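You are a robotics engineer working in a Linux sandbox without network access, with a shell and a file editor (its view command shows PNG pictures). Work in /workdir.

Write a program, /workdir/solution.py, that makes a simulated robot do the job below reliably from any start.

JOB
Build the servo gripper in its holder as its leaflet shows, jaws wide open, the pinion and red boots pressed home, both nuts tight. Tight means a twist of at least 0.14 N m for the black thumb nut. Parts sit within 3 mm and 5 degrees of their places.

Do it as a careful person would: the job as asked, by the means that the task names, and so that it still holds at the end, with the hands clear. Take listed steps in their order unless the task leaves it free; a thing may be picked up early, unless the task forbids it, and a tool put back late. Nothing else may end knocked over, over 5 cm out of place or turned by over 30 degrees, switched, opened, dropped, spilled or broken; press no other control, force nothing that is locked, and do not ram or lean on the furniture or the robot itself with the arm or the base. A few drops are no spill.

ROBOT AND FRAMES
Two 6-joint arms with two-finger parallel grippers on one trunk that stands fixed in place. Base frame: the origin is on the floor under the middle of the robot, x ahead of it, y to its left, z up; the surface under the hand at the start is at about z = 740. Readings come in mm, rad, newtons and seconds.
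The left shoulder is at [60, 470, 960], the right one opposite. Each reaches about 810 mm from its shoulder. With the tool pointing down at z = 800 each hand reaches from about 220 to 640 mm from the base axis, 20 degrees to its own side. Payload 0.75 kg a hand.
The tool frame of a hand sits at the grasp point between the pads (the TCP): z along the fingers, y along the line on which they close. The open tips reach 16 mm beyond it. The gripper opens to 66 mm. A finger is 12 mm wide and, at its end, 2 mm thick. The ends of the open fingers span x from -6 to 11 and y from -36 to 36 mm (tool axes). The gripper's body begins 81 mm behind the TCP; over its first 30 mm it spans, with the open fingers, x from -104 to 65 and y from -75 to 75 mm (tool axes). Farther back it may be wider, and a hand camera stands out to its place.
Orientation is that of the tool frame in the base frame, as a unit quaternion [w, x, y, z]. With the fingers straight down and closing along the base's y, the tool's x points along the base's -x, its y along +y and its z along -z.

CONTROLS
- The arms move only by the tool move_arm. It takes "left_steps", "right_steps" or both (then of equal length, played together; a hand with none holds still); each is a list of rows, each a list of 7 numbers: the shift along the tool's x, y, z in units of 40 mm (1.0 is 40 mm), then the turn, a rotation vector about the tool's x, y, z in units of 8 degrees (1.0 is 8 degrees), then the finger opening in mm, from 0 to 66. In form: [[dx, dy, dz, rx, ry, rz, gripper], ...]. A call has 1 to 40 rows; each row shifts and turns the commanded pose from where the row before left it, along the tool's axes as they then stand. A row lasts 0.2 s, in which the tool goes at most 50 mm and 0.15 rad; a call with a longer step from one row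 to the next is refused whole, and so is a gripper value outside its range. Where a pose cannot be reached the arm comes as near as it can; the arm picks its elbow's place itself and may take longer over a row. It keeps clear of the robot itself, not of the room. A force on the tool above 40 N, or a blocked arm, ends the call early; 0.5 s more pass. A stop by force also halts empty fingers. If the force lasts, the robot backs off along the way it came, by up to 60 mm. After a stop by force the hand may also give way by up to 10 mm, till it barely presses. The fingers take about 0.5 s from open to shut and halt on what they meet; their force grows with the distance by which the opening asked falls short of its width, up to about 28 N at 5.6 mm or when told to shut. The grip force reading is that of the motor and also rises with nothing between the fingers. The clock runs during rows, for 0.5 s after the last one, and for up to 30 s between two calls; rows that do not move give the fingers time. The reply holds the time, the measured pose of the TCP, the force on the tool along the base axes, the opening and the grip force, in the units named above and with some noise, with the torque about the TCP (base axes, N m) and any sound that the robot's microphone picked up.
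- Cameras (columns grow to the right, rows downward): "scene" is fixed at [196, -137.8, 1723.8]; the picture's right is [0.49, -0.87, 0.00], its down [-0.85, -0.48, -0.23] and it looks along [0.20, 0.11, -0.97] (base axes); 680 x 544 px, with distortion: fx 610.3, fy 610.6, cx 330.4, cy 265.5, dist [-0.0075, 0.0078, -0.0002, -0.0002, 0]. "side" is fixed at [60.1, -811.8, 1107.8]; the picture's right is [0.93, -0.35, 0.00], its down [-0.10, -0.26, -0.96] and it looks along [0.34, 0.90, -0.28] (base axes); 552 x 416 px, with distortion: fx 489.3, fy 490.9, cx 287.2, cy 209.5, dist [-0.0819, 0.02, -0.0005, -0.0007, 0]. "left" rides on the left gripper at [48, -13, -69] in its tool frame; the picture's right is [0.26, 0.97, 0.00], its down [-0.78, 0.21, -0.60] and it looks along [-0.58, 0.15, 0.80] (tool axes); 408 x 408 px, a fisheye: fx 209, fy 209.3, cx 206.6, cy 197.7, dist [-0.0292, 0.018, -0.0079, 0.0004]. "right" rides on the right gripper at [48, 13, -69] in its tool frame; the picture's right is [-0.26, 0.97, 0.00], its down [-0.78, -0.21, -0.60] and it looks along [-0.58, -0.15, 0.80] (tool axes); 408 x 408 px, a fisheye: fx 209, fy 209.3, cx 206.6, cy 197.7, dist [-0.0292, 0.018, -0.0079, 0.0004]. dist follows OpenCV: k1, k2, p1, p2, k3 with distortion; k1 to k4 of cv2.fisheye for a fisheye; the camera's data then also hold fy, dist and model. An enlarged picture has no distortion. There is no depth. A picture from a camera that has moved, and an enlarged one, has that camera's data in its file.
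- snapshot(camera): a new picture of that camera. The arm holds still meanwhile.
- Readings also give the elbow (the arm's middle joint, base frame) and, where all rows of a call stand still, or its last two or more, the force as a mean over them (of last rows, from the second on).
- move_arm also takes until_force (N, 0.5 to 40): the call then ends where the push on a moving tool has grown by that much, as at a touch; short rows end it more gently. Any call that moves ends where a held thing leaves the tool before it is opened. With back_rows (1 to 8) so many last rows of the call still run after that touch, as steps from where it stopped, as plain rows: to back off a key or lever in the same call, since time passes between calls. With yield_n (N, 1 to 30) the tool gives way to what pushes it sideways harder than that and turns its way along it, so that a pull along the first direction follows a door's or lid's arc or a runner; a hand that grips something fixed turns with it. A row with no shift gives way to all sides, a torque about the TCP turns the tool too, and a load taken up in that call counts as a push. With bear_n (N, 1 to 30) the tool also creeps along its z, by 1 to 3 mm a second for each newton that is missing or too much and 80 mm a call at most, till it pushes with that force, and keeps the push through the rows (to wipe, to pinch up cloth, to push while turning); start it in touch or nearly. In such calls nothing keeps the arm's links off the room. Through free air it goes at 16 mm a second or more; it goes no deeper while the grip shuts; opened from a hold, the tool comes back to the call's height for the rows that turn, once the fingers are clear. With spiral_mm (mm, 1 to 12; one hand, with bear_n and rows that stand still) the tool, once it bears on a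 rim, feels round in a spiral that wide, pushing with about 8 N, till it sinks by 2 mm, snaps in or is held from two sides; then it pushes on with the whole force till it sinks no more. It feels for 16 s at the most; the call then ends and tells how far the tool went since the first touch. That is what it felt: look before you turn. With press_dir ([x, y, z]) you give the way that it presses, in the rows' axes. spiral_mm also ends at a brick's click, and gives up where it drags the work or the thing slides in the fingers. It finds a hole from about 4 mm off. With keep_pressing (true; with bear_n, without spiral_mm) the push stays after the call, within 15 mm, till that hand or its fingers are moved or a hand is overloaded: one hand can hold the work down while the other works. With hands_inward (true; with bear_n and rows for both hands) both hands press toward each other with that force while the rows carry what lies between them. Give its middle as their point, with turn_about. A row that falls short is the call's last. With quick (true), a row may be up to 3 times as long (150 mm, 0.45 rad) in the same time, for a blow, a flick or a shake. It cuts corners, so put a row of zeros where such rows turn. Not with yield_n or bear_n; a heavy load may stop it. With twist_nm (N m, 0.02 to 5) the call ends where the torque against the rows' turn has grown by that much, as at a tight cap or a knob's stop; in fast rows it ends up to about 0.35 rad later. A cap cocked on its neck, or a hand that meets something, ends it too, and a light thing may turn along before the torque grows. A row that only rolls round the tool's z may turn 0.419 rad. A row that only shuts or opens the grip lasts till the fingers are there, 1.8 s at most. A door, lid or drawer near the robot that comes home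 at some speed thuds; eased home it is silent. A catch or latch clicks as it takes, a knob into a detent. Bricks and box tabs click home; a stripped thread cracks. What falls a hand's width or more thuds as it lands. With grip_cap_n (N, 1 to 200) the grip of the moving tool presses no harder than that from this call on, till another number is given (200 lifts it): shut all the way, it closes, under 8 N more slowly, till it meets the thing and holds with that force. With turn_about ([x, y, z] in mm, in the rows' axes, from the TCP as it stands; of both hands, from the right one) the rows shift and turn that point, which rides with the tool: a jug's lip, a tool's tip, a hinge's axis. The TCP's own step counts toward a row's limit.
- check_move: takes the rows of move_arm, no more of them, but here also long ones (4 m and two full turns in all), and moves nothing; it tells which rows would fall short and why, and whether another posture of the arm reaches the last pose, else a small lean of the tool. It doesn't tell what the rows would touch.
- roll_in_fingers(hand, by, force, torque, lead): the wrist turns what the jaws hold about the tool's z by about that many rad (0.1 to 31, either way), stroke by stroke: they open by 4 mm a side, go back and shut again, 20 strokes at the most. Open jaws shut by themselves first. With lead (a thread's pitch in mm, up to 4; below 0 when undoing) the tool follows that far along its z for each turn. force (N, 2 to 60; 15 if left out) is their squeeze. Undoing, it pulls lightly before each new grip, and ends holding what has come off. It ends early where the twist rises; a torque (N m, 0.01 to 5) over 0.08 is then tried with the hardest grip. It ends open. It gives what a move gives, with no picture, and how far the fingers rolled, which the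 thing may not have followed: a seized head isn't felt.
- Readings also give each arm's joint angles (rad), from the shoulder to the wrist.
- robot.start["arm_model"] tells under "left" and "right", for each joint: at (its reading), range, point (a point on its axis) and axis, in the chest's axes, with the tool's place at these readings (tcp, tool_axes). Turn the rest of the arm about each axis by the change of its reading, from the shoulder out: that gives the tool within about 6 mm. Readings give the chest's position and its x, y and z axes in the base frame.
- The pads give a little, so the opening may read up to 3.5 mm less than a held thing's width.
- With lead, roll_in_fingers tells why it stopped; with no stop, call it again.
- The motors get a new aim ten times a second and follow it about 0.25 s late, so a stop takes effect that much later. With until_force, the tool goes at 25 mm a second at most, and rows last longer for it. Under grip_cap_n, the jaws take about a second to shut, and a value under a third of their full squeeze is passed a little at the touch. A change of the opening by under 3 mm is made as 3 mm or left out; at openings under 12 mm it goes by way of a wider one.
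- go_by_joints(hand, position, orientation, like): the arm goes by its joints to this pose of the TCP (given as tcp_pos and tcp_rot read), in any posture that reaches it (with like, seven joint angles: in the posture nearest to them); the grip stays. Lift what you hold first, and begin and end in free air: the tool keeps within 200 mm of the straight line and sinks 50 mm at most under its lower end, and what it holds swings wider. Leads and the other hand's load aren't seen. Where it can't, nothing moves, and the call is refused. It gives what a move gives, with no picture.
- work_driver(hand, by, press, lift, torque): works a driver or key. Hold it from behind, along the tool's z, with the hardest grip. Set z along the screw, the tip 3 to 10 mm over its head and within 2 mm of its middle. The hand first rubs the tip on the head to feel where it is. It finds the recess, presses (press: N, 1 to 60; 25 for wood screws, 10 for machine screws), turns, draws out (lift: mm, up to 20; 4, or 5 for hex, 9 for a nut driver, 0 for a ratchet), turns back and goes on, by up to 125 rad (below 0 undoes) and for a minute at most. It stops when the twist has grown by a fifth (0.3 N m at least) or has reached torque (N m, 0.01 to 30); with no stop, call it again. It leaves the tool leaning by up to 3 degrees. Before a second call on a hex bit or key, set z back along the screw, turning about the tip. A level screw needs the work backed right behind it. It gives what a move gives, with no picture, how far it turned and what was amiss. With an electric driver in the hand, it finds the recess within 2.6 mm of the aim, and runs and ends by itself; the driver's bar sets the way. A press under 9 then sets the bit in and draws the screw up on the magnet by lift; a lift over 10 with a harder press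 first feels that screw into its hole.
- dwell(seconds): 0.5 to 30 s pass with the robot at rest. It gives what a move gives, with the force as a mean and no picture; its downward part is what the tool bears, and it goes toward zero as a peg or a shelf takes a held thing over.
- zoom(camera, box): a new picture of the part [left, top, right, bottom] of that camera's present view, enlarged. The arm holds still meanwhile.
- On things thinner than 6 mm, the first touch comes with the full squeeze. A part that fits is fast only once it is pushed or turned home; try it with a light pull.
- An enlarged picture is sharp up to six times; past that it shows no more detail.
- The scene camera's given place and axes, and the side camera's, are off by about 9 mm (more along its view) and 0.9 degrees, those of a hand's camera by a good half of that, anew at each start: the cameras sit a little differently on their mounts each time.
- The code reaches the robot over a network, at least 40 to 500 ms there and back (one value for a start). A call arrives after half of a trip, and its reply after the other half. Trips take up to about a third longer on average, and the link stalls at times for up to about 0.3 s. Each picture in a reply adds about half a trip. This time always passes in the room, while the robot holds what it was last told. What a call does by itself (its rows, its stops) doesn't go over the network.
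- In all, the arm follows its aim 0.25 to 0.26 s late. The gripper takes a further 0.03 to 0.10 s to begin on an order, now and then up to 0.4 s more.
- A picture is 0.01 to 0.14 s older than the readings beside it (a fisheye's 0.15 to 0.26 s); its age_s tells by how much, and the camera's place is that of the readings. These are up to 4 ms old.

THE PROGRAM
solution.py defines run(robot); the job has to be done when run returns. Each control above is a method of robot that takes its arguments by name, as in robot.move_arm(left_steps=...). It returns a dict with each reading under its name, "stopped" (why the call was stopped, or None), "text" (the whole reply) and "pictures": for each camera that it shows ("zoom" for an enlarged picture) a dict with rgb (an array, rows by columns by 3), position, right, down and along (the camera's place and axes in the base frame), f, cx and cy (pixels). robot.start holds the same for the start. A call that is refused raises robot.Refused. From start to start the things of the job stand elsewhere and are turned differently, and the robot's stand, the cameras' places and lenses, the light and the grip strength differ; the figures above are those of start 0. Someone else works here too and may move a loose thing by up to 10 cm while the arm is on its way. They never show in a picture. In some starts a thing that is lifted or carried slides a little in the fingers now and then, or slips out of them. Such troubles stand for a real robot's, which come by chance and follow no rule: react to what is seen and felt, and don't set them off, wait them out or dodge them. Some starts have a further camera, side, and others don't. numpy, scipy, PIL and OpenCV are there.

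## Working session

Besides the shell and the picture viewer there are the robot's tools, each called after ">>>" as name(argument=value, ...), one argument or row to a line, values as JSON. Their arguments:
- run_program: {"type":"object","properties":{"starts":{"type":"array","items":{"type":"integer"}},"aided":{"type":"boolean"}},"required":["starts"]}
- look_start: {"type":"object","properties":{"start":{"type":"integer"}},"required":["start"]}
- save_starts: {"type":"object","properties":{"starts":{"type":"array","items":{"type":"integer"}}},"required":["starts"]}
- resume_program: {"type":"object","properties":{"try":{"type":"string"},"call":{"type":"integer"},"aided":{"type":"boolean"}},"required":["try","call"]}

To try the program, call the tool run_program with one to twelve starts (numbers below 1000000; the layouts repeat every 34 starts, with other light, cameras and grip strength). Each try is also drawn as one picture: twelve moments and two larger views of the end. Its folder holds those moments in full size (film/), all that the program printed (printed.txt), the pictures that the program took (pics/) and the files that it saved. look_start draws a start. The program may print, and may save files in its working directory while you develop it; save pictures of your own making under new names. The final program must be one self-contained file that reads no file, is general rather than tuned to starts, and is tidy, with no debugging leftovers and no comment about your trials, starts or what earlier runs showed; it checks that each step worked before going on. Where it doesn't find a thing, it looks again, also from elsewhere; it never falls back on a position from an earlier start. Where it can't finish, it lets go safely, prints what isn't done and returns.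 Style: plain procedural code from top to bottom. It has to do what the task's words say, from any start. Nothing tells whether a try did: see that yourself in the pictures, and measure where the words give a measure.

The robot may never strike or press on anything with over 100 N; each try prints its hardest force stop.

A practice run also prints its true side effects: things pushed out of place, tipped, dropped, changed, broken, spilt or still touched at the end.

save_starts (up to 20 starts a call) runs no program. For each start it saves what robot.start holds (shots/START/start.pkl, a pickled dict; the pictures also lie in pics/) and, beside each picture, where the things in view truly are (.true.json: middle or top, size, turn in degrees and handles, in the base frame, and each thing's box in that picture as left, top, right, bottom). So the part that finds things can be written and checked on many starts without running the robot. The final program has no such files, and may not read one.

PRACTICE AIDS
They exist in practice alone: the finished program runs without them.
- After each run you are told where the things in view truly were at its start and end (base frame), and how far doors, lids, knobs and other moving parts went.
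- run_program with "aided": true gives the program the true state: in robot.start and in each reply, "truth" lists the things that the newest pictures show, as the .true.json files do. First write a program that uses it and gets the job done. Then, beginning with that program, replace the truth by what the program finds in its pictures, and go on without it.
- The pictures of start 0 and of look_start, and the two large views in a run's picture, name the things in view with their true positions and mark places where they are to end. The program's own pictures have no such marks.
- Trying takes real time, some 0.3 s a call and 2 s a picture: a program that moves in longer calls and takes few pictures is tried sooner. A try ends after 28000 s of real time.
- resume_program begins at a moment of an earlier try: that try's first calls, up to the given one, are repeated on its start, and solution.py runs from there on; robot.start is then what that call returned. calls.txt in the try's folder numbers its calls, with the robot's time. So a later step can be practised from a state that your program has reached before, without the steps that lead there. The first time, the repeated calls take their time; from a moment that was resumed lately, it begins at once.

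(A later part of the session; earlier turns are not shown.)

```bash
cd /workdir; cat src/h_planning.py src/j_handling.py
```

```text
# ---------------------------------------------------------------------------
# Planning: which hand takes a part, and how, so that it can also build it in
# ---------------------------------------------------------------------------

# For each kind: the turns about its z that leave it the same, and the ways that it can be set down (as it comes, first).
SYMMETRY = {"holder": 1, "servo": 1, "plate": 2, "pinion": 24, "rack": 1, "cover": 2, "nut": 24, "boot": 2}
RESTS = {kind: [np.eye(4)] for kind in SYMMETRY}
RESTS["servo"] += [turn_x(np.pi / 2), turn_x(-np.pi / 2)]
RESTS["pinion"] += [turn_y(np.pi / 2)]
RESTS["nut"] += [turn_y(np.pi / 2)]
RESTS["boot"] = [turn_y(-np.pi / 2), turn_x(np.pi / 2), np.eye(4)]

APPROACH_GAP, RELEASE_GAP, DETOUR_COST = 6.0, 3.0, 4.0
LIMIT_MARGINS = np.array([0.16, 0.045, 0.16, 0.16, 0.16, 0.16])

# How far ahead of the shoulder the wrist and the hand keep clear of the robot's body.
WRIST_AHEAD, HAND_AHEAD = 160.0, 100.0

# Where the fingertips may take a part to build it in: x, y, the z of their lowest corner,
# the heading across the closing line, the width, and a cost.
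HOLDS = {
    "servo": [(x, 0, 25, 0, 20, 0.04 * abs(x)) for x in (-8, 0, 10)] + [(0, 0, 29.5, 90, 40, 2.0)],
    "plate": [(x, 0, 6.2, 0, 49.2, 0.04 * x) for x in (0, 8, 15, 21, 30)] + [(48.2, 0, 5.5, 90, 3.5, 3.5)]
             + [(0, STUD_Y, 5.5, heading, 16, 2 + abs(heading - 90) / 25) for heading in (70, 90, 110)],
    "pinion": [(0, 0, 15, 0, 12, 0)],
    "rack": [(0, 0, 23, 0, 16, 0), (0, 0, 23, 90, 12, 0.2), (0, 0, 36, 0, 16, 1), (0, 0, 36, 90, 12, 1.2)],
    "cover": [(0, y, 2.2, 90, 36, 0.04 * y) for y in (0, 12, 20, 27)],
    "nut": [(0, 0, 7, 0, 21.4, 0)],
    "boot": [(0, 0, 10, 0, 22.5, 0), (0, 0, 10, 90, 18.5, 0.3)],
}

# Where a part may be pinched from any side just to move it: the point, the closing axis and the width.
PINCHES = {
    "servo": [((0, 0, 34), "x", 40), ((0, 0, 11), "x", 40), ((0, 0, 17), "y", 20), ((8, 0, 17), "z", 35)],
    "plate": [((42, y, 2), "z", 4) for y in (-33, 33)] + [((25, 37, 2), "z", 4), ((-25, 37, 2), "z", 4)],
    "pinion": [((0, 0, 19), "y", 12), ((0, 0, 8), "y", 25), ((0, 0, 12.5), "z", 25)],
    "rack": [((0, 0, z), axis, width) for z in (25, 42) for axis, width in (("x", 12), ("y", 16))]
            + [((-25, 16, 4), "y", 9), ((-25, 16, 4), "z", 8)],
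    "cover": [((0, y, 4), "x", 36) for y in (0, 25)] + [((11, 15, 4), "z", 8), ((0, 36, 4), "z", 8)],
    "nut": [((0, 0, 11), "y", 21.4), ((0, 0, 8), "z", 16)],
    "boot": [((0, 0, 12), "x", 18.5), ((0, 0, 12), "y", 22.5), ((0, 0, 12), "z", 23.7)],
}
CLOSING_ALONG = {"x": turn_z(np.pi / 2), "y": np.eye(4), "z": turn_x(np.pi / 2)}


def grasps_in(frame, holds, leans, use="build"):
    """Poses of the tool in the part's frame, each with the width that it grips, a cost and its use."""
    grasps = []
    for x, y, z, heading, width, cost in holds:
        for lean in leans * DEG:
            place = frame @ shift(x, y, z + np.cos(lean) + 5.1 * abs(np.sin(lean)))
            for flipped in (False, True):
                pose = place @ tool_along(heading * DEG, lean, flipped) @ shift(-TIP)
                grasps.append({"pose": pose, "width": width, "cost": cost + (lean / 0.7) ** 2, "use": use})
    return grasps


def askew_grasps(frame, x, z, length, width):
    """Grasps at any heading on a box, which may turn as they shut."""
    holds = [(x, 0, z, a, width * abs(np.cos(a * DEG)) + length * abs(np.sin(a * DEG)), 3.0)
             for a in range(0, 180, 15) if a % 90]
    return grasps_in(frame, holds, np.arange(-50, 51, 10), "askew")


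def grasps_for(kind):
    grasps = grasps_in(np.eye(4), HOLDS[kind], np.arange(0 if SYMMETRY[kind] > 2 else -70, 71, 5))
    for (point, axis, width), angle, roll in itertools.product(PINCHES[kind], np.arange(0, 360, 10) * DEG, (0, np.pi)):
        pose = shift(point) @ CLOSING_ALONG[axis] @ turn_y(angle) @ turn_z(roll) @ shift(2 * UP - TIP)
        grasps.append({"pose": pose, "width": width, "cost": 1.5, "use": "move"})
    if kind == "boot":
        grasps += askew_grasps(turn_y(np.pi / 2), -12, -6, 23.7, 22.5)
    if kind == "rack":
        grasps += askew_grasps(np.eye(4), 0, 36, 12, 16)
    return grasps


GRASPS = {kind: grasps_for(kind) for kind in HOLDS}
TURNS = {kind: np.array([turn_z(2 * np.pi * k / count) for k in range(count)]) for kind, count in SYMMETRY.items()}


def posture_cost(arm, pose, lenient=False):
    """How near a pose, or each of an array of them, takes the arm to its limits; infinite beyond them."""
    joints, wrist = joints_for(arm, pose), wrist_of(arm, pose)
    reach, bend = np.linalg.norm(wrist, axis=-1), joints[..., 4]
    room = (np.minimum(joints - arm["limits"][:, 0], arm["limits"][:, 1] - joints) / LIMIT_MARGINS).min(axis=-1)
    hand = (pose[..., 0, :3] @ HAND_CORNERS.T).min(axis=-1) + pose[..., 0, 3] - arm["shoulder"][0]
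    from_body = np.minimum(wrist[..., 0] - WRIST_AHEAD, hand - HAND_AHEAD)
    works = (room > 0.2) & (reach < UPPER_ARM + FOREARM - 1) & (from_body > -15)
    if not lenient:
        works &= (room > 1) & (reach < SAFE_REACH + 6) & (from_body > 0) & (bend > 0.25) & (np.abs(joints[..., 3]) < 1.8)
    excess = np.maximum([(reach - 550) / 28, (0.6 - bend) / 0.3, (3 - room) / 1.5, (25 - from_body) / 20], 0)
    return np.where(works, np.sum(excess ** 2, axis=0), np.inf)


def obstacles(work, but=None, fixtures=True):
    """Everything that stands on the table, as bodies in the room."""
    return placed(holder_pose(work), built_bodies(work, but)) + loose_bodies(work, but) + (work["fixtures"] if fixtures else [])


def clearance(bodies, points, enough):
    """The least distance of the points from the bodies, up to what is enough."""
    least = enough
    for shape, pose in bodies:
        own = (points - pose[:3, 3]) @ pose[:3, :3]
        near = np.all((own > shape["low"] - enough) & (own < shape["high"] + enough), axis=1)
        if near.any():
            least = min(least, depth_outside(shape["solids"], own[near]).min())
    return least


def swept(points, heights):
    return np.vstack([points + height * UP for height in heights])


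def crowding_cost(work, bodies, own, pose, opening):
    """How near the hand comes to things on its way down to the pose; infinite where it would touch."""
    over_table = apply(pose, HAND_CORNERS)[:, 2].min() - table_height(work)
    if over_table < 10 or abs(pose[2, 1]) > 0.75:
        return np.inf
    fingers = swept(apply(pose, finger_points(opening)), (0, 5, 11, 25))
    if fingers[:, 2].min() < table_height(work) + 0.5 or clearance([own], fingers, 2) < 1.2:
        return np.inf
    finger_room = clearance(bodies, fingers, 5)
    hand_room = clearance(bodies + [own], swept(apply(pose, HAND_POINTS), (0, 30)), 25) if finger_room > 0.9 else 0
    if hand_room < 9:
        return np.inf
    return (((25 - hand_room) / 12) ** 2 + ((5 - finger_room) / 3.5) ** 2
            + (max(60 - over_table, 0) / 35) ** 2 + (pose[2, 1] / 0.3) ** 2)


def best_hold(work, arm, kind, pose, grasp, bodies, gap, lenient=False):
    """The cheapest way to hold a part at a pose by a grasp: its cost, and the pose as it is then turned.

    Lenient, it gives the least bad one where a planned hold has just ceased to work.
    """
    turned = pose @ TURNS[kind]
    tools = turned @ grasp["pose"]
    costs, best = posture_cost(arm, tools, lenient), (np.inf, pose)
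    for k in np.argsort(costs):
        if costs[k] >= best[0]:
            break
        crowding = crowding_cost(work, bodies, (SHAPES[kind], pose), tools[k], grasp["width"] + 2 * gap)
        cost = costs[k] + (min(crowding, 30) if lenient else crowding)
        best = (cost, turned[k]) if cost < best[0] else best
    return best


def centre_of(kind):
    return (SHAPES[kind]["low"] + SHAPES[kind]["high"]) / 2


def middle_of(kind, pose):
    return apply(pose, centre_of(kind))


def apart(kind, pose, other):
    """The shift and the turn from one pose of a part to another, as small as its symmetry lets them be."""
    turned = inverse(pose) @ other @ TURNS[kind]
    return to_six(turned[np.argmax(np.trace(turned, axis1=1, axis2=2))])


def resting(work, kind, pose):
    """The pose, moved up or down onto the table."""
    return lifted(pose, table_height(work) - apply(pose, SHAPES[kind]["corners"])[:, 2].min())


def laid_flat(work, kind, pose):
    """The pose, set level on the table if it nearly lies so on one of its sides; else None."""
    normals = hull_planes(apply(pose, SHAPES[kind]["corners"]))[:, :3]
    own_axes = np.vstack([pose[:3, :3].T, -pose[:3, :3].T])
    for sides in (own_axes, normals):
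        down = sides[np.argmin(sides[:, 2])]
        level = about(shift(middle_of(kind, pose)), turn(np.cross(UP, down))) @ pose
        if down[2] < -np.cos(6 * DEG) and abs(resting(work, kind, level)[2, 3] - level[2, 3]) < 3.5:
            return resting(work, kind, level)
    return None


def lying_at(work, kind, place, rests, step):
    """Poses of a part that rests with its middle over a place, turned by every step of so many degrees."""
    poses = []
    for rest in rests:
        period = 360 / SYMMETRY[kind] if abs(rest[2, 2]) > 0.99 else 360
        for angle in np.arange(0, period if period > 30 else 1, step) * DEG:
            poses.append(resting(work, kind, shift(*place[:2], 0) @ turn_z(angle) @ rest @ shift(-centre_of(kind))))
    return poses


def free_places(work, part):
    """Patches of the mat that have room for the part, the best first."""
    bodies, corners = obstacles(work, but=part), SHAPES[part["kind"]]["corners"] - centre_of(part["kind"])
    radius = max(np.linalg.norm(apply(rest, corners)[:, :2], axis=1).max() for rest in RESTS[part["kind"]])
    places = []
    for x, y in itertools.product(np.arange(*REACHED[:2], 15), np.arange(*REACHED[2:], 15)):
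        if mat_room(work, x, y) > radius + 8:
            column = np.array([[x, y, table_height(work) + z] for z in (3, 12)])
            room = clearance(bodies, column, radius + 35) - radius
            places += [(0.08 * np.hypot(x - 340, y) - room, x, y)] if room > 10 else []
    chosen = []
    for _, x, y in sorted(places):
        if len(chosen) < 12 and all(np.hypot(x - a, y - b) > 50 for a, b in chosen):
            chosen.append((x, y))
    return chosen


def hold_costs(work, part, pose, gap, uses):
    """For each arm in turn, the cost of each grasp with the part at a pose."""
    bodies = obstacles(work, but=part)
    return np.array([best_hold(work, arm, part["kind"], pose, grasp, bodies, gap)[0] if grasp["use"] in uses else np.inf
                     for arm in work["arms"].values() for grasp in GRASPS[part["kind"]]])


def spot_costs(work, part):
    """Poses in which to set the part down, and for each the hold costs as if nothing stood near it."""
    kind, grasps = part["kind"], GRASPS[part["kind"]]
    tools = TURNS[kind][:, None] @ np.array([grasp["pose"] for grasp in grasps])
    places, spots, costs = free_places(work, part), [], []
    for index, rest in enumerate(RESTS[kind]):
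        own = (SHAPES[kind], resting(work, kind, rest))
        alone = np.array([[crowding_cost(work, [], own, own[1] @ tool, grasp["width"] + 2 * APPROACH_GAP)
                           for tool, grasp in zip(row, grasps)] for row in tools]) + 2.0 * (index > 0)
        works = alone < np.inf
        for spot in (spot for place in places for spot in lying_at(work, kind, place, [rest], 30)):
            each = np.array([alone] * len(HANDS))
            each[:, works] += [posture_cost(arm, spot @ tools[works]) for arm in work["arms"].values()]
            spots.append(spot)
            costs.append(each.min(axis=1).ravel())
    return spots, np.array(costs)


def cheapest_route(at_part, at_spots, at_seat, for_moving):
    """The cost of the cheapest way to the seat, its first hold, and its pairs of spot and hold on the way."""
    holding, lying = [at_seat], []
    for _ in range(3):
        lying.append((at_spots + holding[-1]).min(axis=1))
        holding.append((at_spots + lying[-1][:, None]).min(axis=0) + for_moving)
    totals = at_part + np.array(holding)
    stops, first = np.unravel_index(np.argmin(totals), totals.shape)
    route, hold = [], first
    for left in reversed(range(stops)):
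        spot = np.argmin(at_spots[:, hold] + lying[left])
        route.append((spot, hold))
        hold = np.argmin(at_spots[spot] + holding[left])
        route.append((spot, hold))
    return totals.min(), first, route


def plan(work, part, seat, detour=False):
    """The next move of a part: cost, arm, grasp and the spot to set it down (None: its seat). None if there is no way."""
    holds = list(itertools.product(work["arms"].values(), GRASPS[part["kind"]]))
    own = np.array([grasp["cost"] + 2.5 * sum(arm is other and np.abs(grasp["pose"] - failed)[:3, :3].max() < 0.3
                                            for other, failed in part["failed"]) for arm, grasp in holds])
    upright = any(abs((part["pose"] @ inverse(rest))[2, 2]) > 0.99 for rest in RESTS[part["kind"]][:1])
    at_part = hold_costs(work, part, part["pose"], APPROACH_GAP, ("build", "move") + ("askew",) * upright)
    at_seat = hold_costs(work, part, seat, RELEASE_GAP, ("build",)) + own
    direct = at_part + at_seat + 100 * detour
    best = (direct.min(), *holds[np.argmin(direct)], None)
    if at_seat.min() + DETOUR_COST < best[0] and at_part.min() < np.inf:
        spots, at_spots = spot_costs(work, part)
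        bodies, checked = obstacles(work, but=part), set()
        for _ in range(300 if spots else 0):
            cost, first, route = cheapest_route(at_part, at_spots, at_seat, DETOUR_COST + own / 2)
            if detour and not route:
                at_seat = np.where(np.arange(len(holds)) == first, np.inf, at_seat)
                continue
            if cost >= best[0] - 0.7:
                break
            for spot, hold in set(route) - checked:
                arm, grasp = holds[hold]
                more = max(best_hold(work, arm, part["kind"], spots[spot], grasp, bodies, APPROACH_GAP)[0] - at_spots[spot, hold], 0)
                at_spots[spot, hold] += more
                cost += more
            checked |= set(route)
            if cost < best[0]:
                best = (cost, *holds[first], spots[route[0][0]])
                legs = len(route) // 2  #D
    note("plan", part["kind"], "part %.1f seat %.1f direct %.1f best %.1f" % (at_part.min(), at_seat.min(), direct.min(), best[0]), best[1]["hand"], best[2]["use"], describe(best[2]), None if best[3] is None else (legs, six(best[3])))  #D
    return best if best[0] < 100 else None


# ---------------------------------------------------------------------------
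# Taking parts and setting them down
# ---------------------------------------------------------------------------

LOOK_HEIGHT = 45.0

# The hardest squeeze for each kind, in newtons. A rubber boot has to stay open for its post.
SQUEEZE = {kind: 200 for kind in HOLDS} | {"boot": 9}


def look_in_hand(work, arm, mm, degrees):
    """Find how the part sits in the fingers, searching farther if it has slid. Tells whether it was found."""
    kind, before = arm["holds"]["kind"], arm["in hand"]
    tool, best = inverse(true_mount(work, arm)), {"found": 0.0}
    pivot = tool @ shift(TIP)
    about_up = (true_tool(work, arm)[2, :3] if arm["grasp"]["use"] == "askew" else np.zeros(3)) * 15 * DEG
    for mm, degrees, turns in ((mm, degrees, 1), (7, 9, 5)):
        view = take_view(work, arm["hand"], apply(true_tool(work, arm) @ before, SHAPES[kind]["corners"]), 3 + 2 * mm)
        starts = [np.eye(4)] + [turn(axis * k) for axis in (np.array([0, degrees * DEG, 0]), about_up)
                                for k in range(-turns, turns + 1) if k and axis.any()]
        screens = hand_screens(work, view, load=False) + placed(inverse(true_camera(work, view)) @ holder_pose(work), built_bodies(work))
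        fit = locate(view, [(SHAPES[kind], tool @ before)], pivot,
                     spread([mm, 0.8, mm], [1.0 + 8 * about_up.any(), 2 * degrees, 1.0 + 8 * about_up.any()]), screens,
                     [about(pivot, start) for start in starts], 2.5 * mm, keep=2 + turns)
        note("in hand", "found %.2f n %d" % (fit["found"], fit["count"]), six(from_six(fit["six"])))  #D
        sketch(view, "in hand", [(SHAPES[kind], fit["motion"] @ tool @ before)], screens)  #D
        if fit["count"] > 20 and fit["found"] > best["found"] + 0.04:
            best = fit
        if best["found"] > max(1.3 * EDGES_NEEDED[kind], 0.8 * arm["best found"]):
            break
    if best["found"] < max(EDGES_NEEDED[kind], 0.55 * arm["best found"]):
        return False
    arm["in hand"], arm["best found"] = about(shift(TIP), from_six(best["six"])) @ before, best["found"]
    return True


def grasp_pose(work, arm, part, grasp):
    """Where the tool has to be for the grasp, or None if it does not work there."""
    cost, pose = best_hold(work, arm, part["kind"], part["pose"], grasp, obstacles(work, but=part), APPROACH_GAP - 1, lenient=True)
    if cost > 29:
        return None
    part["pose"] = pose
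    return pose @ grasp["pose"]


def grip(work, arm, kind):
    """Shut the fingers on a part. Gives their opening."""
    set_grip(work, arm, 0, 2, grip_cap_n=SQUEEZE[kind])
    for _ in range(3 if SQUEEZE[kind] < 28 else 0):
        before = arm["opening"]
        if before - set_grip(work, arm, 0, 2) < 0.6:
            break
    return arm["opening"]


def pick_up(work, arm, part, grasp):
    """Take a loose part and lift it off the table. Tells whether it is seen in the fingers."""
    make_room(work, arm)
    travel(work, arm, lifted(grasp_pose(work, arm, part, grasp), LOOK_HEIGHT), WIDE_OPEN)
    off = look_at_part(work, arm["hand"], part, 5, 8)
    if off is not None and off > 2:
        off = look_at_part(work, arm["hand"], part, 1.5, 3)
    if off is None:
        lose(part)
        return False
    pose = grasp_pose(work, arm, part, grasp)
    if pose is None:
        return False
    opening = min(grasp["width"] + 2 * APPROACH_GAP, WIDE_OPEN)
    glide(work, arm, lifted(pose, 24), 6.0, grip=opening)
    if sink(work, arm, pose, (14, 5, 0)):
        look_at_part(work, arm["hand"], part, 1.5, 3)
        width = grip(work, arm, part["kind"])
        note("gripped", width, grasp["width"], truth(part["kind"]))  #D
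        if max(grasp["width"] * (1 if grasp["use"] == "build" else 0.6) - 5.5, 0.3) < width < grasp["width"] + 1.5:
            slip = to_six(inverse(true_tool(work, arm) @ shift(TIP)) @ part["pose"] @ grasp["pose"] @ shift(TIP))
            note("slip", six(from_six(slip)))  #D
            arm.update({"holds": part, "width": width, "grasp": grasp, "best found": 0.0,
                        "in hand": about(shift(TIP), from_six(slip * [1, 0, 1, 0, 1, 0])) @ inverse(grasp["pose"])})
            part["state"] = "held"
            glide(work, arm, lifted(true_tool(work, arm), 25), 6.0)
            return look_in_hand(work, arm, 1.0, 1.5)
        set_grip(work, arm, opening)
    glide(work, arm, within_reach(arm, lifted(true_tool(work, arm), 30)), 8.0)
    lose(part)
    return False


def carrying_to(arm, pose):
    """Where the tool has to be for the held part to have this pose."""
    return pose @ inverse(arm["in hand"])


def hold_for(work, arm, pose):
    """The cost of having the held part at a pose, and the pose, turned as its symmetry allows and as the hand needs it.

    The hold counts as the planned one unless the part has slid in the fingers.
    """
    grasp = dict(arm["grasp"], pose=inverse(arm["in hand"]))
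    slid = to_six(inverse(arm["grasp"]["pose"] @ shift(TIP)) @ grasp["pose"] @ shift(TIP))
    as_planned = np.linalg.norm(slid[:3]) < 3 and np.linalg.norm(slid[3:]) < 5 * DEG
    return best_hold(work, arm, arm["holds"]["kind"], pose, arm["grasp"] if as_planned else grasp,
                     obstacles(work), RELEASE_GAP - 1, lenient=True)


def let_go(work, arm, width):
    """Open the fingers a little and draw them off upward."""
    ease_off(work, arm)
    start = true_tool(work, arm)
    set_grip(work, arm, min(width + 2 * RELEASE_GAP + 2, WIDE_OPEN), grip_cap_n=200)
    note("opened", miss(work, arm, start)[0].round(1), arm["force"].round())  #D
    arm.update(holds=None, bound=False)
    nudge(work, arm, lifted(start, 8))
    glide(work, arm, within_reach(arm, lifted(start, 40)), 8.0)


def any_spot(work, arm):
    """The best pose on the free mat for the part as it is held."""
    part = arm["holds"]
    as_taken = shift(-part["pose"][:3, 3]) @ part["pose"]
    choices = [(hold_for(work, arm, spot)[0] + 8 * (rest is as_taken), spot) for place in free_places(work, part)[:6]
               for rest in [*RESTS[part["kind"]], as_taken] for spot in lying_at(work, part["kind"], place, [rest], 30)]
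    return min(choices, key=lambda choice: choice[0], default=(0, part["pose"]))[1]


def set_down(work, arm, spot=None):
    """Stand the held part on the table; by touch alone, if it is not seen in the fingers."""
    part = arm["holds"]
    for _ in range(2):
        if spot is None or hold_for(work, arm, spot)[0] > 29:
            spot = any_spot(work, arm)
        spot = hold_for(work, arm, spot)[1]
        travel(work, arm, lifted(carrying_to(arm, spot), 30))
        seen = look_in_hand(work, arm, 2.5, 4)
        if hold_for(work, arm, spot)[0] < 29:
            break
    pose = carrying_to(arm, spot)
    lowest = apply(pose, np.vstack([HAND_CORNERS, finger_points(arm["width"])]))[:, 2].min()
    pose = lifted(pose, max(0.0, table_height(work) + 1 - lowest))
    if seen:
        sink(work, arm, pose, (14, 4))
    arm["bound"] = True
    sink(work, arm, pose, (-2.5,) if seen else np.arange(25.5, -3, -4))
    let_go(work, arm, max(arm["width"], arm["grasp"]["width"] - 1))
    part.update(state="loose", pose=spot)
    if not seen or look_at_part(work, arm["hand"], part, 3, 6) is None:
        lose(part)


def free_hands(work):
    """After a slip or a failed try: set down what the fingers still pinch, and go clear."""
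    for arm in work["arms"].values():
        while arm["holds"]:
            part, arm["width"] = arm["holds"], 0.0
            try:
                ease_off(work, arm)
                arm["bound"] = False
                if set_grip(work, arm, 0, 3) > 1.0:
                    arm["width"] = arm["opening"]
                    glide(work, arm, within_reach(arm, lifted(true_tool(work, arm), 25)), 6.0)
                    set_down(work, arm)
                else:
                    arm["holds"] = None
                    lose(part)
            except Slipped:
                continue
        arm["bound"] = False
        rise(work, arm)
```

```bash
cd /workdir; cat src/i_survey.py
```

```text
# ---------------------------------------------------------------------------
# Finding things on the table by their colours and outlines
# ---------------------------------------------------------------------------

# Logarithms of red over green, blue over green and brightness, each against the green mat's.
TONES = {"mat": (0, 0, 0), "shade": (0, 0, -0.45), "board": (-0.35, -0.12, -0.35), "tape": (0.3, -0.62, 0.05),
         "blue": (-0.28, 0.66, -0.5), "yellow": (0.35, -1.1, -0.05), "orange": (0.65, -0.52, -0.33), "red": (1.2, 0, -0.55),
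         "black": (0.08, 0.04, -1.1), "dark": (0.13, 0.1, -0.55), "grey": (0.15, 0.12, -0.1), "white": (0.17, 0.08, 0.35)}
MAT = ["mat", "shade"]
COLOURS = {"holder": ["white", "grey", "dark", "black"], "servo": ["black", "dark"], "plate": ["blue"], "pinion": ["orange"],
           "rack": ["white", "grey"], "cover": ["yellow", "tape"], "nut": ["black", "dark"], "boot": ["red"]}
REACHED = (200, 800, -420, 420)
MAP_STEP = 2.0

# The share of a kind's edges that a picture has to show; a nut's knurled rim is not in its shape.
EDGES_NEEDED = {kind: 0.33 for kind in SHAPES} | {"nut": 0.22}

# Views of the holder that show up an arm's offsets: lean, swing and roll of the tool in degrees, and distance.
CALIBRATION_VIEWS = [(10, 0, 0, 125), (20, 35, 60, 105), (40, 20, 140, 115), (15, -20, 20, 90),
                     (25, -35, -65, 110), (35, -10, -140, 90)]


def viewing_pose(work, arm, target, lean, swing, roll, distance):
    """A pose in free air with the target ahead of the fingers; it leans as much more as the reach needs."""
    heading = np.arctan2(*(target - arm["shoulder"])[1::-1])
    for more in range(0, 60, 5):
        pose = tool_along(heading + swing * DEG * (1 - more / 80), (lean + more) * DEG) @ turn_z(roll * DEG)
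        pose = shift(target) @ pose @ shift(15, 0, -distance)
        pose = lifted(pose, max(0.0, travel_height(work) + 12 - lowest_point(arm, pose)))
        if posture_cost(arm, pose) < 3:
            return pose
    return None


def go_and_look(work, target, swing, distance):
    """Bring the nearer hand to where it sees the target. Gives its camera, or None."""
    for arm in sorted(work["arms"].values(), key=lambda arm: np.linalg.norm(target - arm["shoulder"])):
        for lean in (25, 5):
            pose = viewing_pose(work, arm, target, lean, swing, 0, distance)
            if pose is not None:
                make_room(work, arm)
                travel(work, arm, pose, WIDE_OPEN)
                return arm["hand"]
    return None


def calibrate(work, arm):
    """Learn the offsets of an arm's joints and camera. Tells whether enough views were good."""
    make_room(work, arm)
    surprises, fingers = [], False
    for angles in CALIBRATION_VIEWS:
        pose = viewing_pose(work, arm, apply(holder_pose(work), [0, 0, 35]), *angles)
        if pose is None:
            continue
        travel(work, arm, pose, WIDE_OPEN)
        fingers = fingers or look_at_fingers(work, arm)
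        fit = look_at_housing(work, arm["hand"])
        surprises += [fit["surprise"]] if fit["good"] else []
    note("calibrated", arm["hand"], len(surprises), known(work, arm["hand"] + " base"), known(work, "holder"), known(work, arm["hand"] + " joints") / DEG, six(from_six(known(work, arm["hand"]))))  #D
    if not fingers or len(surprises) < 4:
        return False
    arm["looseness"] = np.clip(arm["looseness"] * np.sqrt(np.mean(surprises[1:]) / 3), 0.7, 5)
    note("looseness", arm["looseness"])  #D
    return True


def mark_colours(view):
    """Give each pixel of a view the name of the nearest tone."""
    rgb = view["rgb"] + 4
    green = (rgb[..., 1] > 1.08 * rgb[..., 0]) & (rgb[..., 1] > 1.04 * rgb[..., 2]) & (rgb[..., 1] > 60)
    logs = np.log(rgb / (np.median(rgb[green], axis=0) if green.mean() > 0.02 else rgb.mean() * np.array([0.93, 1.12, 0.96])))
    tones = np.dstack([logs[..., 0] - logs[..., 1], logs[..., 2] - logs[..., 1], logs.mean(axis=2)])
    view["colours"] = np.argmin([np.sum(((tones - tone) * [1, 1, 0.35]) ** 2, axis=2) for tone in TONES.values()], axis=0)
    return view


def coloured(view, names):
    return np.isin(view["colours"], [list(TONES).index(name) for name in names])


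def without(view, mask):
    """The view with bare mat in place of what the mask covers."""
    return dict(view, colours=np.where(mask, list(TONES).index("mat"), view["colours"]))


def on_level(view, camera, pixel, height):
    """The point of the room at that height which a pixel shows."""
    ray = camera[:3, :3] @ [*((pixel - view["centre"]) / view["f"]), 1]
    return camera[:3, 3] + ray * (height - camera[2, 3]) / ray[2]


def paint(image, view, bodies, corner=(0, 0), scale=1.0):
    """Fill the outlines of bodies that are given in the camera's frame."""
    for shape, pose in bodies:
        for corners in shape["pieces"]:
            pixels = (project(view, apply(pose, corners)) - corner) * scale
            cv2.fillConvexPoly(image, cv2.convexHull(np.round(np.clip(pixels, -3000, 3000) * 16).astype(np.int32)), 1, shift=4)
    return image


def covered_by(work, view, bodies, grow=0):
    """The pixels of a view that bodies of the room cover, and so many more all round."""
    mask = paint(np.zeros(view["rgb"].shape[:2], np.uint8), view, placed(inverse(true_camera(work, view)), bodies))
    return cv2.dilate(mask, np.ones((2 * grow + 1,) * 2)) > 0


def shapes_of(kind):
    return [SHAPES["holder"], SHAPES["housing"]] if kind == "holder" else [SHAPES[kind]]


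def scan(work, view, kind, poses, radius, grain):
    """Slide each pose by up to radius mm to where its outline is full of the kind's colour and stands free.

    The poses share one middle. Gives pairs of score and pose, the best first.
    """
    camera, middle = true_camera(work, view), middle_of(kind, poses[0])
    to_camera = inverse(camera)
    seen = apply(to_camera, middle)
    if seen[2] < 40:
        return []
    scale = seen[2] / view["f"] / grain
    half = int((max(np.linalg.norm(shape["corners"] - centre_of(kind), axis=1).max() for shape in shapes_of(kind)) * 1.2 + 6) / grain)
    span = int(radius / grain)
    grid = np.dstack(np.meshgrid(*[np.arange(-half - span, half + span + 1) / scale] * 2)) + project(view, seen)
    inside = np.all((grid >= 0) & (grid < view["size"]), axis=2)
    own, other = (sample(mask.astype(np.float32), grid) * inside for mask in (coloured(view, COLOURS[kind]), ~coloured(view, MAT)))
    if own.sum() * grain ** 2 < 100:
        return []
    around, matches = (0.7 * own + 0.3 * other).astype(np.float32), []
    for pose in poses:
        mask = paint(np.zeros((2 * half + 1,) * 2, np.float32), view, [(shape, to_camera @ pose) for shape in shapes_of(kind)],
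                     project(view, seen) - half / scale, scale)
        ring = cv2.dilate(mask, np.ones((int(10 / grain) | 1,) * 2)) - mask
        score = (cv2.matchTemplate(own.astype(np.float32), mask / (mask.sum() + 1), cv2.TM_CCORR)
                 - cv2.matchTemplate(around, ring / (ring.sum() + 1), cv2.TM_CCORR))
        _, best, _, place = cv2.minMaxLoc(score)
        target = on_level(view, camera, project(view, seen) + (np.array(place) - span) / scale, middle[2])
        matches.append((best, shift(target - middle) @ pose))
    return sorted(matches, key=lambda match: -match[0])


def candidates(work, view, kind, centre, radius):
    """The likeliest places of a kind within the radius of the centre."""
    matches, count = [], int(np.ceil(radius / 80))
    for offset in itertools.product((np.arange(count) - (count - 1) / 2) * 160, repeat=2):
        matches += scan(work, view, kind, lying_at(work, kind, centre[:2] + offset, RESTS[kind][:1], 15), 85, 2.0)[:1]
    chosen = []
    for score, pose in sorted(matches, key=lambda match: -match[0]):
        middle = middle_of(kind, pose)
        if np.hypot(*(middle - centre)[:2]) < radius and all(np.linalg.norm(middle - other) > 20 for _, other in chosen):
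            chosen.append((score, middle))
    note("candidates", kind, [("%.2f" % s, p[:2].round()) for s, p in chosen[:4]])  #D
    return [middle for score, middle in chosen[:3] if score > max(0.12, chosen[0][0] - 0.25)]


def any_side_down(kind):
    """Turns that put each side of a part, and each direction in between, downward."""
    turns = []
    for tilt in np.arange(0, 181, 15 if SYMMETRY[kind] > 2 else 22.5) * DEG:
        count = 1 if SYMMETRY[kind] > 2 or np.sin(tilt) < 0.1 else 4 * int(1.3 + 3 * np.sin(tilt)) // SYMMETRY[kind]
        turns += [turn_y(tilt) @ turn_z(2 * np.pi * k / count / SYMMETRY[kind]) for k in range(count)]
    return turns


def marks_seen(view, bodies, screens):
    """How much of the marks on the bodies a view shows; that tells their ends apart."""
    edges = seen_edges(view, [(dict(shape, edges=shape["marks"], rounds=[]), pose) for shape, pose in bodies], screens)
    return match_edges(view, *edge_pixels(view, edges), 1.5)[1].mean() if len(edges) > 5 else 0.0


def close_view(work, camera, kind, middles):
    """An enlarged picture that holds a thing of that kind at any of these places, and the camera's pose for it."""
    reach = np.linalg.norm(SHAPES[kind]["high"] - SHAPES[kind]["low"]) / 2 + 22
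    view = take_view(work, camera, np.vstack([middle + reach * np.vstack([np.eye(3), -np.eye(3)]) for middle in middles]), 0)
    return dict(view, eye=true_camera(work, view), screens=hand_screens(work, view))


def fit_guess(view, kind, guess, bodies, starts=None):
    """Refine a guess of a thing's pose by a view, and add to its score how well it fits."""
    to_camera, pivot = inverse(view["eye"]), shift(middle_of(kind, guess["pose"]))
    own, screens = [(shape, to_camera @ guess["pose"]) for shape in shapes_of(kind)], view["screens"] + placed(to_camera, bodies)
    if starts:
        fit = locate(view, own, to_camera @ pivot, guess["doubt"], screens, [about(to_camera, start) for start in starts], 4.0, 2)
    else:
        fit = fit_edges(view, own, to_camera @ pivot, guess["doubt"], screens)
    score = (fit["found"] + 0.4 * marks_seen(view, placed(fit["motion"], own), screens)) * min(1.0, fit["count"] / 40)
    return {"pose": about(pivot, from_six(fit["six"])) @ guess["pose"], "score": guess["score"] + score,
            "doubt": np.linalg.inv(np.linalg.inv(guess["doubt"]) + fit["information"]) + spread(1.0, 1.5)}


def examine(work, camera, kind, middle, tumbled):
    """Look closely at what may be a thing of that kind. Gives guesses of its pose, the best first.

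    One that has not tumbled lies on the table as it came.
    """
    make_room(work, work["arms"].get(camera))
    view = mark_colours(close_view(work, camera, kind, [middle]))
    poses = lying_at(work, kind, middle, *((any_side_down(kind), 15) if tumbled else (RESTS[kind][:1], 7.5)))
    matches = scan(work, view, kind, poses, *((24, 1.2) if tumbled else (14, 0.8)))
    if tumbled and np.linalg.norm((middle - holder_pose(work)[:3, 3])[:2]) < 120:
        rise_by = shift((view["eye"][:3, 3] - middle) * 55 / (view["eye"][2, 3] - middle[2]))
        matches += scan(work, view, kind, [rise_by @ pose for pose in poses], 24, 1.2)
    guesses, tried = [], []
    for score, pose in sorted(matches, key=lambda match: -match[0] - 0.05 * (np.abs(match[1][2, :3]).max() > 0.99)):
        if len(tried) < (36 if tumbled else 5) and all(np.linalg.norm(apart(kind, pose, other)[3:]) > 25 * DEG for other in tried):
            tried.append(pose)
            doubt = spread([2.5, 2.5, 1.5], 10 if tumbled else [0.3, 0.3, 5])
            guesses.append(fit_guess(view, kind, {"pose": pose, "doubt": doubt, "score": score}, []))
    guesses.sort(key=lambda guess: -guess["score"])
    note("examine", kind, tumbled, [("%.2f" % g["score"], six(g["pose"])) for g in guesses[:3]])  #D
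    if guesses: sketch(view, "examine %s %.2f" % (kind, guesses[0]["score"]), [(shape, inverse(view["eye"]) @ guesses[0]["pose"]) for shape in shapes_of(kind)])  #D
    return [dict(guess, view=view) for guess in guesses]


def cross_examine(work, part, guesses, tumbled):
    """Choose among guesses of a part's pose, and find how high it lies, by two views of a hand. Gives the pose, or None."""
    kind, bodies = part["kind"], obstacles(work, but=part, fixtures=False)
    first, middle = guesses[0]["view"], middle_of(kind, guesses[0]["pose"])
    ray = (first["eye"][:3, 3] - middle) / (first["eye"][2, 3] - middle[2])
    top = travel_height(work) + 10 if np.linalg.norm((middle - holder_pose(work)[:3, 3])[:2]) < 120 else table_height(work) + 40
    ends = [middle + ray * (height - middle[2]) for height in (table_height(work), top)]
    views = []
    for swing in (-40, 40):
        camera = go_and_look(work, np.mean(ends, axis=0), swing, 105)
        views += [close_view(work, camera, kind, ends)] if camera else []
    results = []
    for guess in guesses[:12]:
        low = resting(work, kind, guess["pose"])[2, 3] - guess["pose"][2, 3]
        heights = np.arange(low, top - middle_of(kind, guess["pose"])[2], 6) if tumbled else [low]
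        along = np.concatenate([ray, np.zeros(3)]) * (40 if tumbled else 1)
        trials = []
        for order in itertools.permutations(views):
            trial = dict(guess, doubt=guess["doubt"] + np.outer(along, along))
            for view in order:
                starts = [shift(ray * height) for height in heights] if view is order[0] else None
                trial = fit_guess(view, kind, trial, bodies, starts)
            trials.append(trial)
        results.append(max(trials, key=lambda trial: trial["score"]))
    results.sort(key=lambda result: -result["score"])
    note("cross", kind, len(views), [("%.2f" % g["score"], six(g["pose"])) for g in results[:3]], truth(kind))  #D
    for view in [first] + views: sketch(view, "cross %s %.2f" % (kind, results[0]["score"]), [(SHAPES[kind], inverse(view["eye"]) @ results[0]["pose"])])  #D
    if DEV["sketch"]: pickle.dump((dict(work, robot=None), part, guesses, views, tumbled), open("dbg/cross_%d.pkl" % DEV["n"], "wb")) if tumbled else None  #D
    return results[0]["pose"] if results[0]["score"] > 0.7 + 0.3 * len(views) else None


def search(work, view, part, centre, radius, tumbled):
    """The pose of a missing part within the radius of the centre, or None."""
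    kind = part["kind"]
    places = [examine(work, view["camera"], kind, middle, tumbled) for middle in candidates(work, view, kind, centre, radius)]
    guesses = max([guesses for guesses in places if guesses], key=lambda guesses: guesses[0]["score"], default=[{"score": 0}])
    if guesses[0]["score"] < (0.5 if tumbled else 1.2):
        return None
    pose = cross_examine(work, part, guesses, tumbled) if tumbled or kind == "boot" else guesses[0]["pose"]
    flat = None if pose is None else laid_flat(work, kind, pose)
    return pose if flat is None else flat


def look_at_part(work, camera, part, mm, degrees):
    """Find a loose part about where it is thought to lie. Gives how far it was from there, or None."""
    kind, flat = part["kind"], laid_flat(work, part["kind"], part["pose"])
    pose = part["pose"] if flat is None else flat
    view = take_view(work, camera, apply(pose, SHAPES[kind]["corners"]), 4 + 2 * mm)
    middle = shift(middle_of(kind, pose))
    screens = hand_screens(work, view) + placed(inverse(true_camera(work, view)), obstacles(work, but=part, fixtures=False))
    doubt = spread(min(mm, 2.5), min(degrees, 5)) if flat is None else spread([mm, mm, 0.8], [0.3, 0.3, degrees])
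    fit = refine(work, view, [(SHAPES[kind], inverse(middle) @ pose)],
                 lambda estimate: inverse(true_camera(work, view, estimate)) @ middle, doubt, screens, EDGES_NEEDED[kind])
    if not fit["good"]:
        return None
    eye = true_camera(work, view)
    seen = eye @ fit["seen"]
    if flat is not None:
        seen = shift(on_level(view, eye, project(view, fit["seen"][:3, 3]), middle[2, 3])) @ turn_z(yaw_of(seen))
    note("part", kind, flat is not None, six(inverse(middle) @ seen))  #D
    part["pose"] = seen @ inverse(middle) @ pose
    return np.linalg.norm(to_six(inverse(middle) @ seen) * [1, 1, 1, 20, 20, 20])


def overview(work):
    """The scene camera's whole view, with the arms out of it."""
    make_room(work)
    return mark_colours(take_view(work, "scene"))


def find_holder(work):
    """Tells whether the holder with its housing was found."""
    view = overview(work)
    for middle in candidates(work, view, "holder", np.array([520, 0, 0]), 320):
        for guess in examine(work, "scene", "holder", middle, False)[:1]:
            if guess["score"] > 1.0:
                work["estimate"][UNKNOWNS["holder"]] = [*guess["pose"][:2, 3], TABLE_HEIGHT, yaw_of(guess["pose"])]
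                if look_at_housing(work, "scene")["good"]:
                    return True
    return False


def solid_body(corners):
    corners = np.asarray(corners, float)
    return make_shape([{"corners": corners, "edges": segment(corners[0], corners[1])}]), np.eye(4)


def map_table(work, view):
    """From a view without the kit: the free mat, and what else stands there as rough solids."""
    x0, x1, y0, y1 = REACHED
    x, y = np.meshgrid(np.arange(x0, x1, MAP_STEP), np.arange(y0, y1, MAP_STEP), indexing="ij")
    table = table_height(work)
    pixels = project(view, apply(inverse(true_camera(work, view)), np.dstack([x, y, 0 * x + table])))
    shown = np.all((pixels >= 0) & (pixels < view["size"]), axis=2)
    mat, yellow, white = (sample(coloured(view, names).astype(np.float32), pixels) > 0.5
                          for names in (MAT, ["yellow", "tape"], ["white"]))
    tape = cv2.dilate(yellow.astype(np.uint8), np.ones((3, 3))) > cv2.morphologyEx(np.uint8(~mat), cv2.MORPH_OPEN, np.ones((9, 9)))
    taken = cv2.morphologyEx(np.uint8(~(mat | tape) | ~shown), cv2.MORPH_OPEN, np.ones((3, 3)))
    work["mat room"] = cv2.distanceTransform(np.pad(1 - taken, 1), cv2.DIST_L2, 5)[1:-1, 1:-1] * MAP_STEP
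    top = cv2.convexHull(np.argwhere(work["mat room"] > 12)[:, ::-1].astype(np.int32))
    taken *= cv2.fillConvexPoly(np.zeros_like(taken), top, 1)
    work["fixtures"] = []
    for contour in cv2.findContours(taken, cv2.RETR_EXTERNAL, cv2.CHAIN_APPROX_NONE)[0]:
        blob = cv2.drawContours(np.zeros_like(taken), [contour], -1, 1, -1)
        width = 2 * MAP_STEP * cv2.distanceTransform(blob, cv2.DIST_L2, 5).max()
        is_label = width < 32 and white[blob > 0].mean() > 0.3 and blob.sum() * MAP_STEP ** 2 > 2.5 * width ** 2
        if width > 10 and not is_label and white[blob > 0].sum() * MAP_STEP ** 2 < 8000:
            polygon = cv2.boxPoints(cv2.minAreaRect(contour))[:, ::-1] * MAP_STEP + [x0, y0]
            work["fixtures"].append(solid_body(raised(polygon, table, table + min(85, 1.6 * width))))
    sheet = cv2.morphologyEx(np.uint8(white & shown), cv2.MORPH_OPEN, np.ones((14, 14))) > 0
    sheet &= x > known(work, "holder")[0] + 60
    if sheet.sum() > 300:
        foot = np.percentile(x[sheet], 1)
        work["fixtures"].append(solid_body([[foot + back, side, table + up] for side in (y0, y1) for back, up in ((0, 0), (90, 0), (90, 280))]))
    if DEV["sketch"]: cv2.imwrite("dbg/map_%d.png" % DEV["n"], np.uint8(np.dstack([taken * 255, np.minimum(work["mat room"] * 4, 255), sheet * 255]))[::-1, ::-1])  #D
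    note("fixtures", [((s["low"] + s["high"])[:2] / 2 - known(work, "holder")[:2]).round() for s, _ in work["fixtures"] if s["high"][1] > known(work, "holder")[1] - 225])  #D


def mat_room(work, x, y):
    """How far a place is from the mat's edge and from things that are not of the kit."""
    row, column = int((x - REACHED[0]) / MAP_STEP), int((y - REACHED[2]) / MAP_STEP)
    rows, columns = work["mat room"].shape
    return work["mat room"][row, column] if 0 <= row < rows and 0 <= column < columns else 0.0


def changes(picture, before):
    """Where a picture differs from an earlier one of the same camera."""
    ratio = np.log((picture + 12) / (before + 12))
    differs = np.abs(ratio - np.median(ratio, axis=(0, 1))).max(axis=2) > 0.14
    return cv2.dilate(cv2.morphologyEx(np.uint8(differs), cv2.MORPH_OPEN, np.ones((3, 3))), np.ones((3, 3))) > 0


def lose(part):
    """The part is not where it was thought to be, and may lie any way up."""
    part.update(state="loose", pose=None, last=part["last"] if part["pose"] is None else part["pose"])


def find_part(work, view, changed, part):
    """The pose of a missing part: where the table has changed, else anywhere on it, else from the hands."""
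    kind, centre = part["kind"], holder_pose(work)[:3, 3]
    known_bodies, pose = obstacles(work, fixtures=False), None
    if part["last"] is not None:
        alike = [body for body in known_bodies if any(body[0] is SHAPES[other] for other in HOLDS if COLOURS[other] == COLOURS[kind])]
        likely = (changed | covered_by(work, view, [(SHAPES[kind], part["last"])], 5)) & ~covered_by(work, view, alike, 1)
        pose = search(work, without(view, ~likely), part, centre, 380, True)
    if pose is None:
        pose = search(work, without(view, covered_by(work, view, known_bodies, 2)), part, centre, 380, False)
    for offset in ((90, 0), (0, 120), (0, -120), (-150, 90), (-150, -110)):
        camera = go_and_look(work, centre + [*offset, 0], 0, 170) if pose is None else None
        if camera:
            near = mark_colours(take_view(work, camera))
            hidden = known_bodies + placed(true_camera(work, near), hand_screens(work, near))
            pose = search(work, without(near, covered_by(work, near, hidden, 3)), part, centre + [*offset, 0], 150, True)
    return pose


def survey(work):
    """Look the table over, and find each loose part that is not where it was. Gives the scene camera's picture."""
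    view = overview(work)
    look_at_housing(work, "scene")
    changed = changes(view["rgb"], view["rgb"] if work["before"] is None else work["before"])
    loose = [part for part in work["parts"] if part["state"] == "loose"]
    for part in loose:
        if part["pose"] is not None and changed[covered_by(work, view, [(SHAPES[part["kind"]], part["pose"])])].mean() > 0.15:
            if look_at_part(work, "scene", part, 1.5, 2) is None:
                lose(part)
    for part in loose:
        if part["pose"] is None:
            part["pose"] = find_part(work, view, changed, part)
    map_table(work, without(view, covered_by(work, view, obstacles(work, fixtures=False), 2)))
    return view["rgb"]
```

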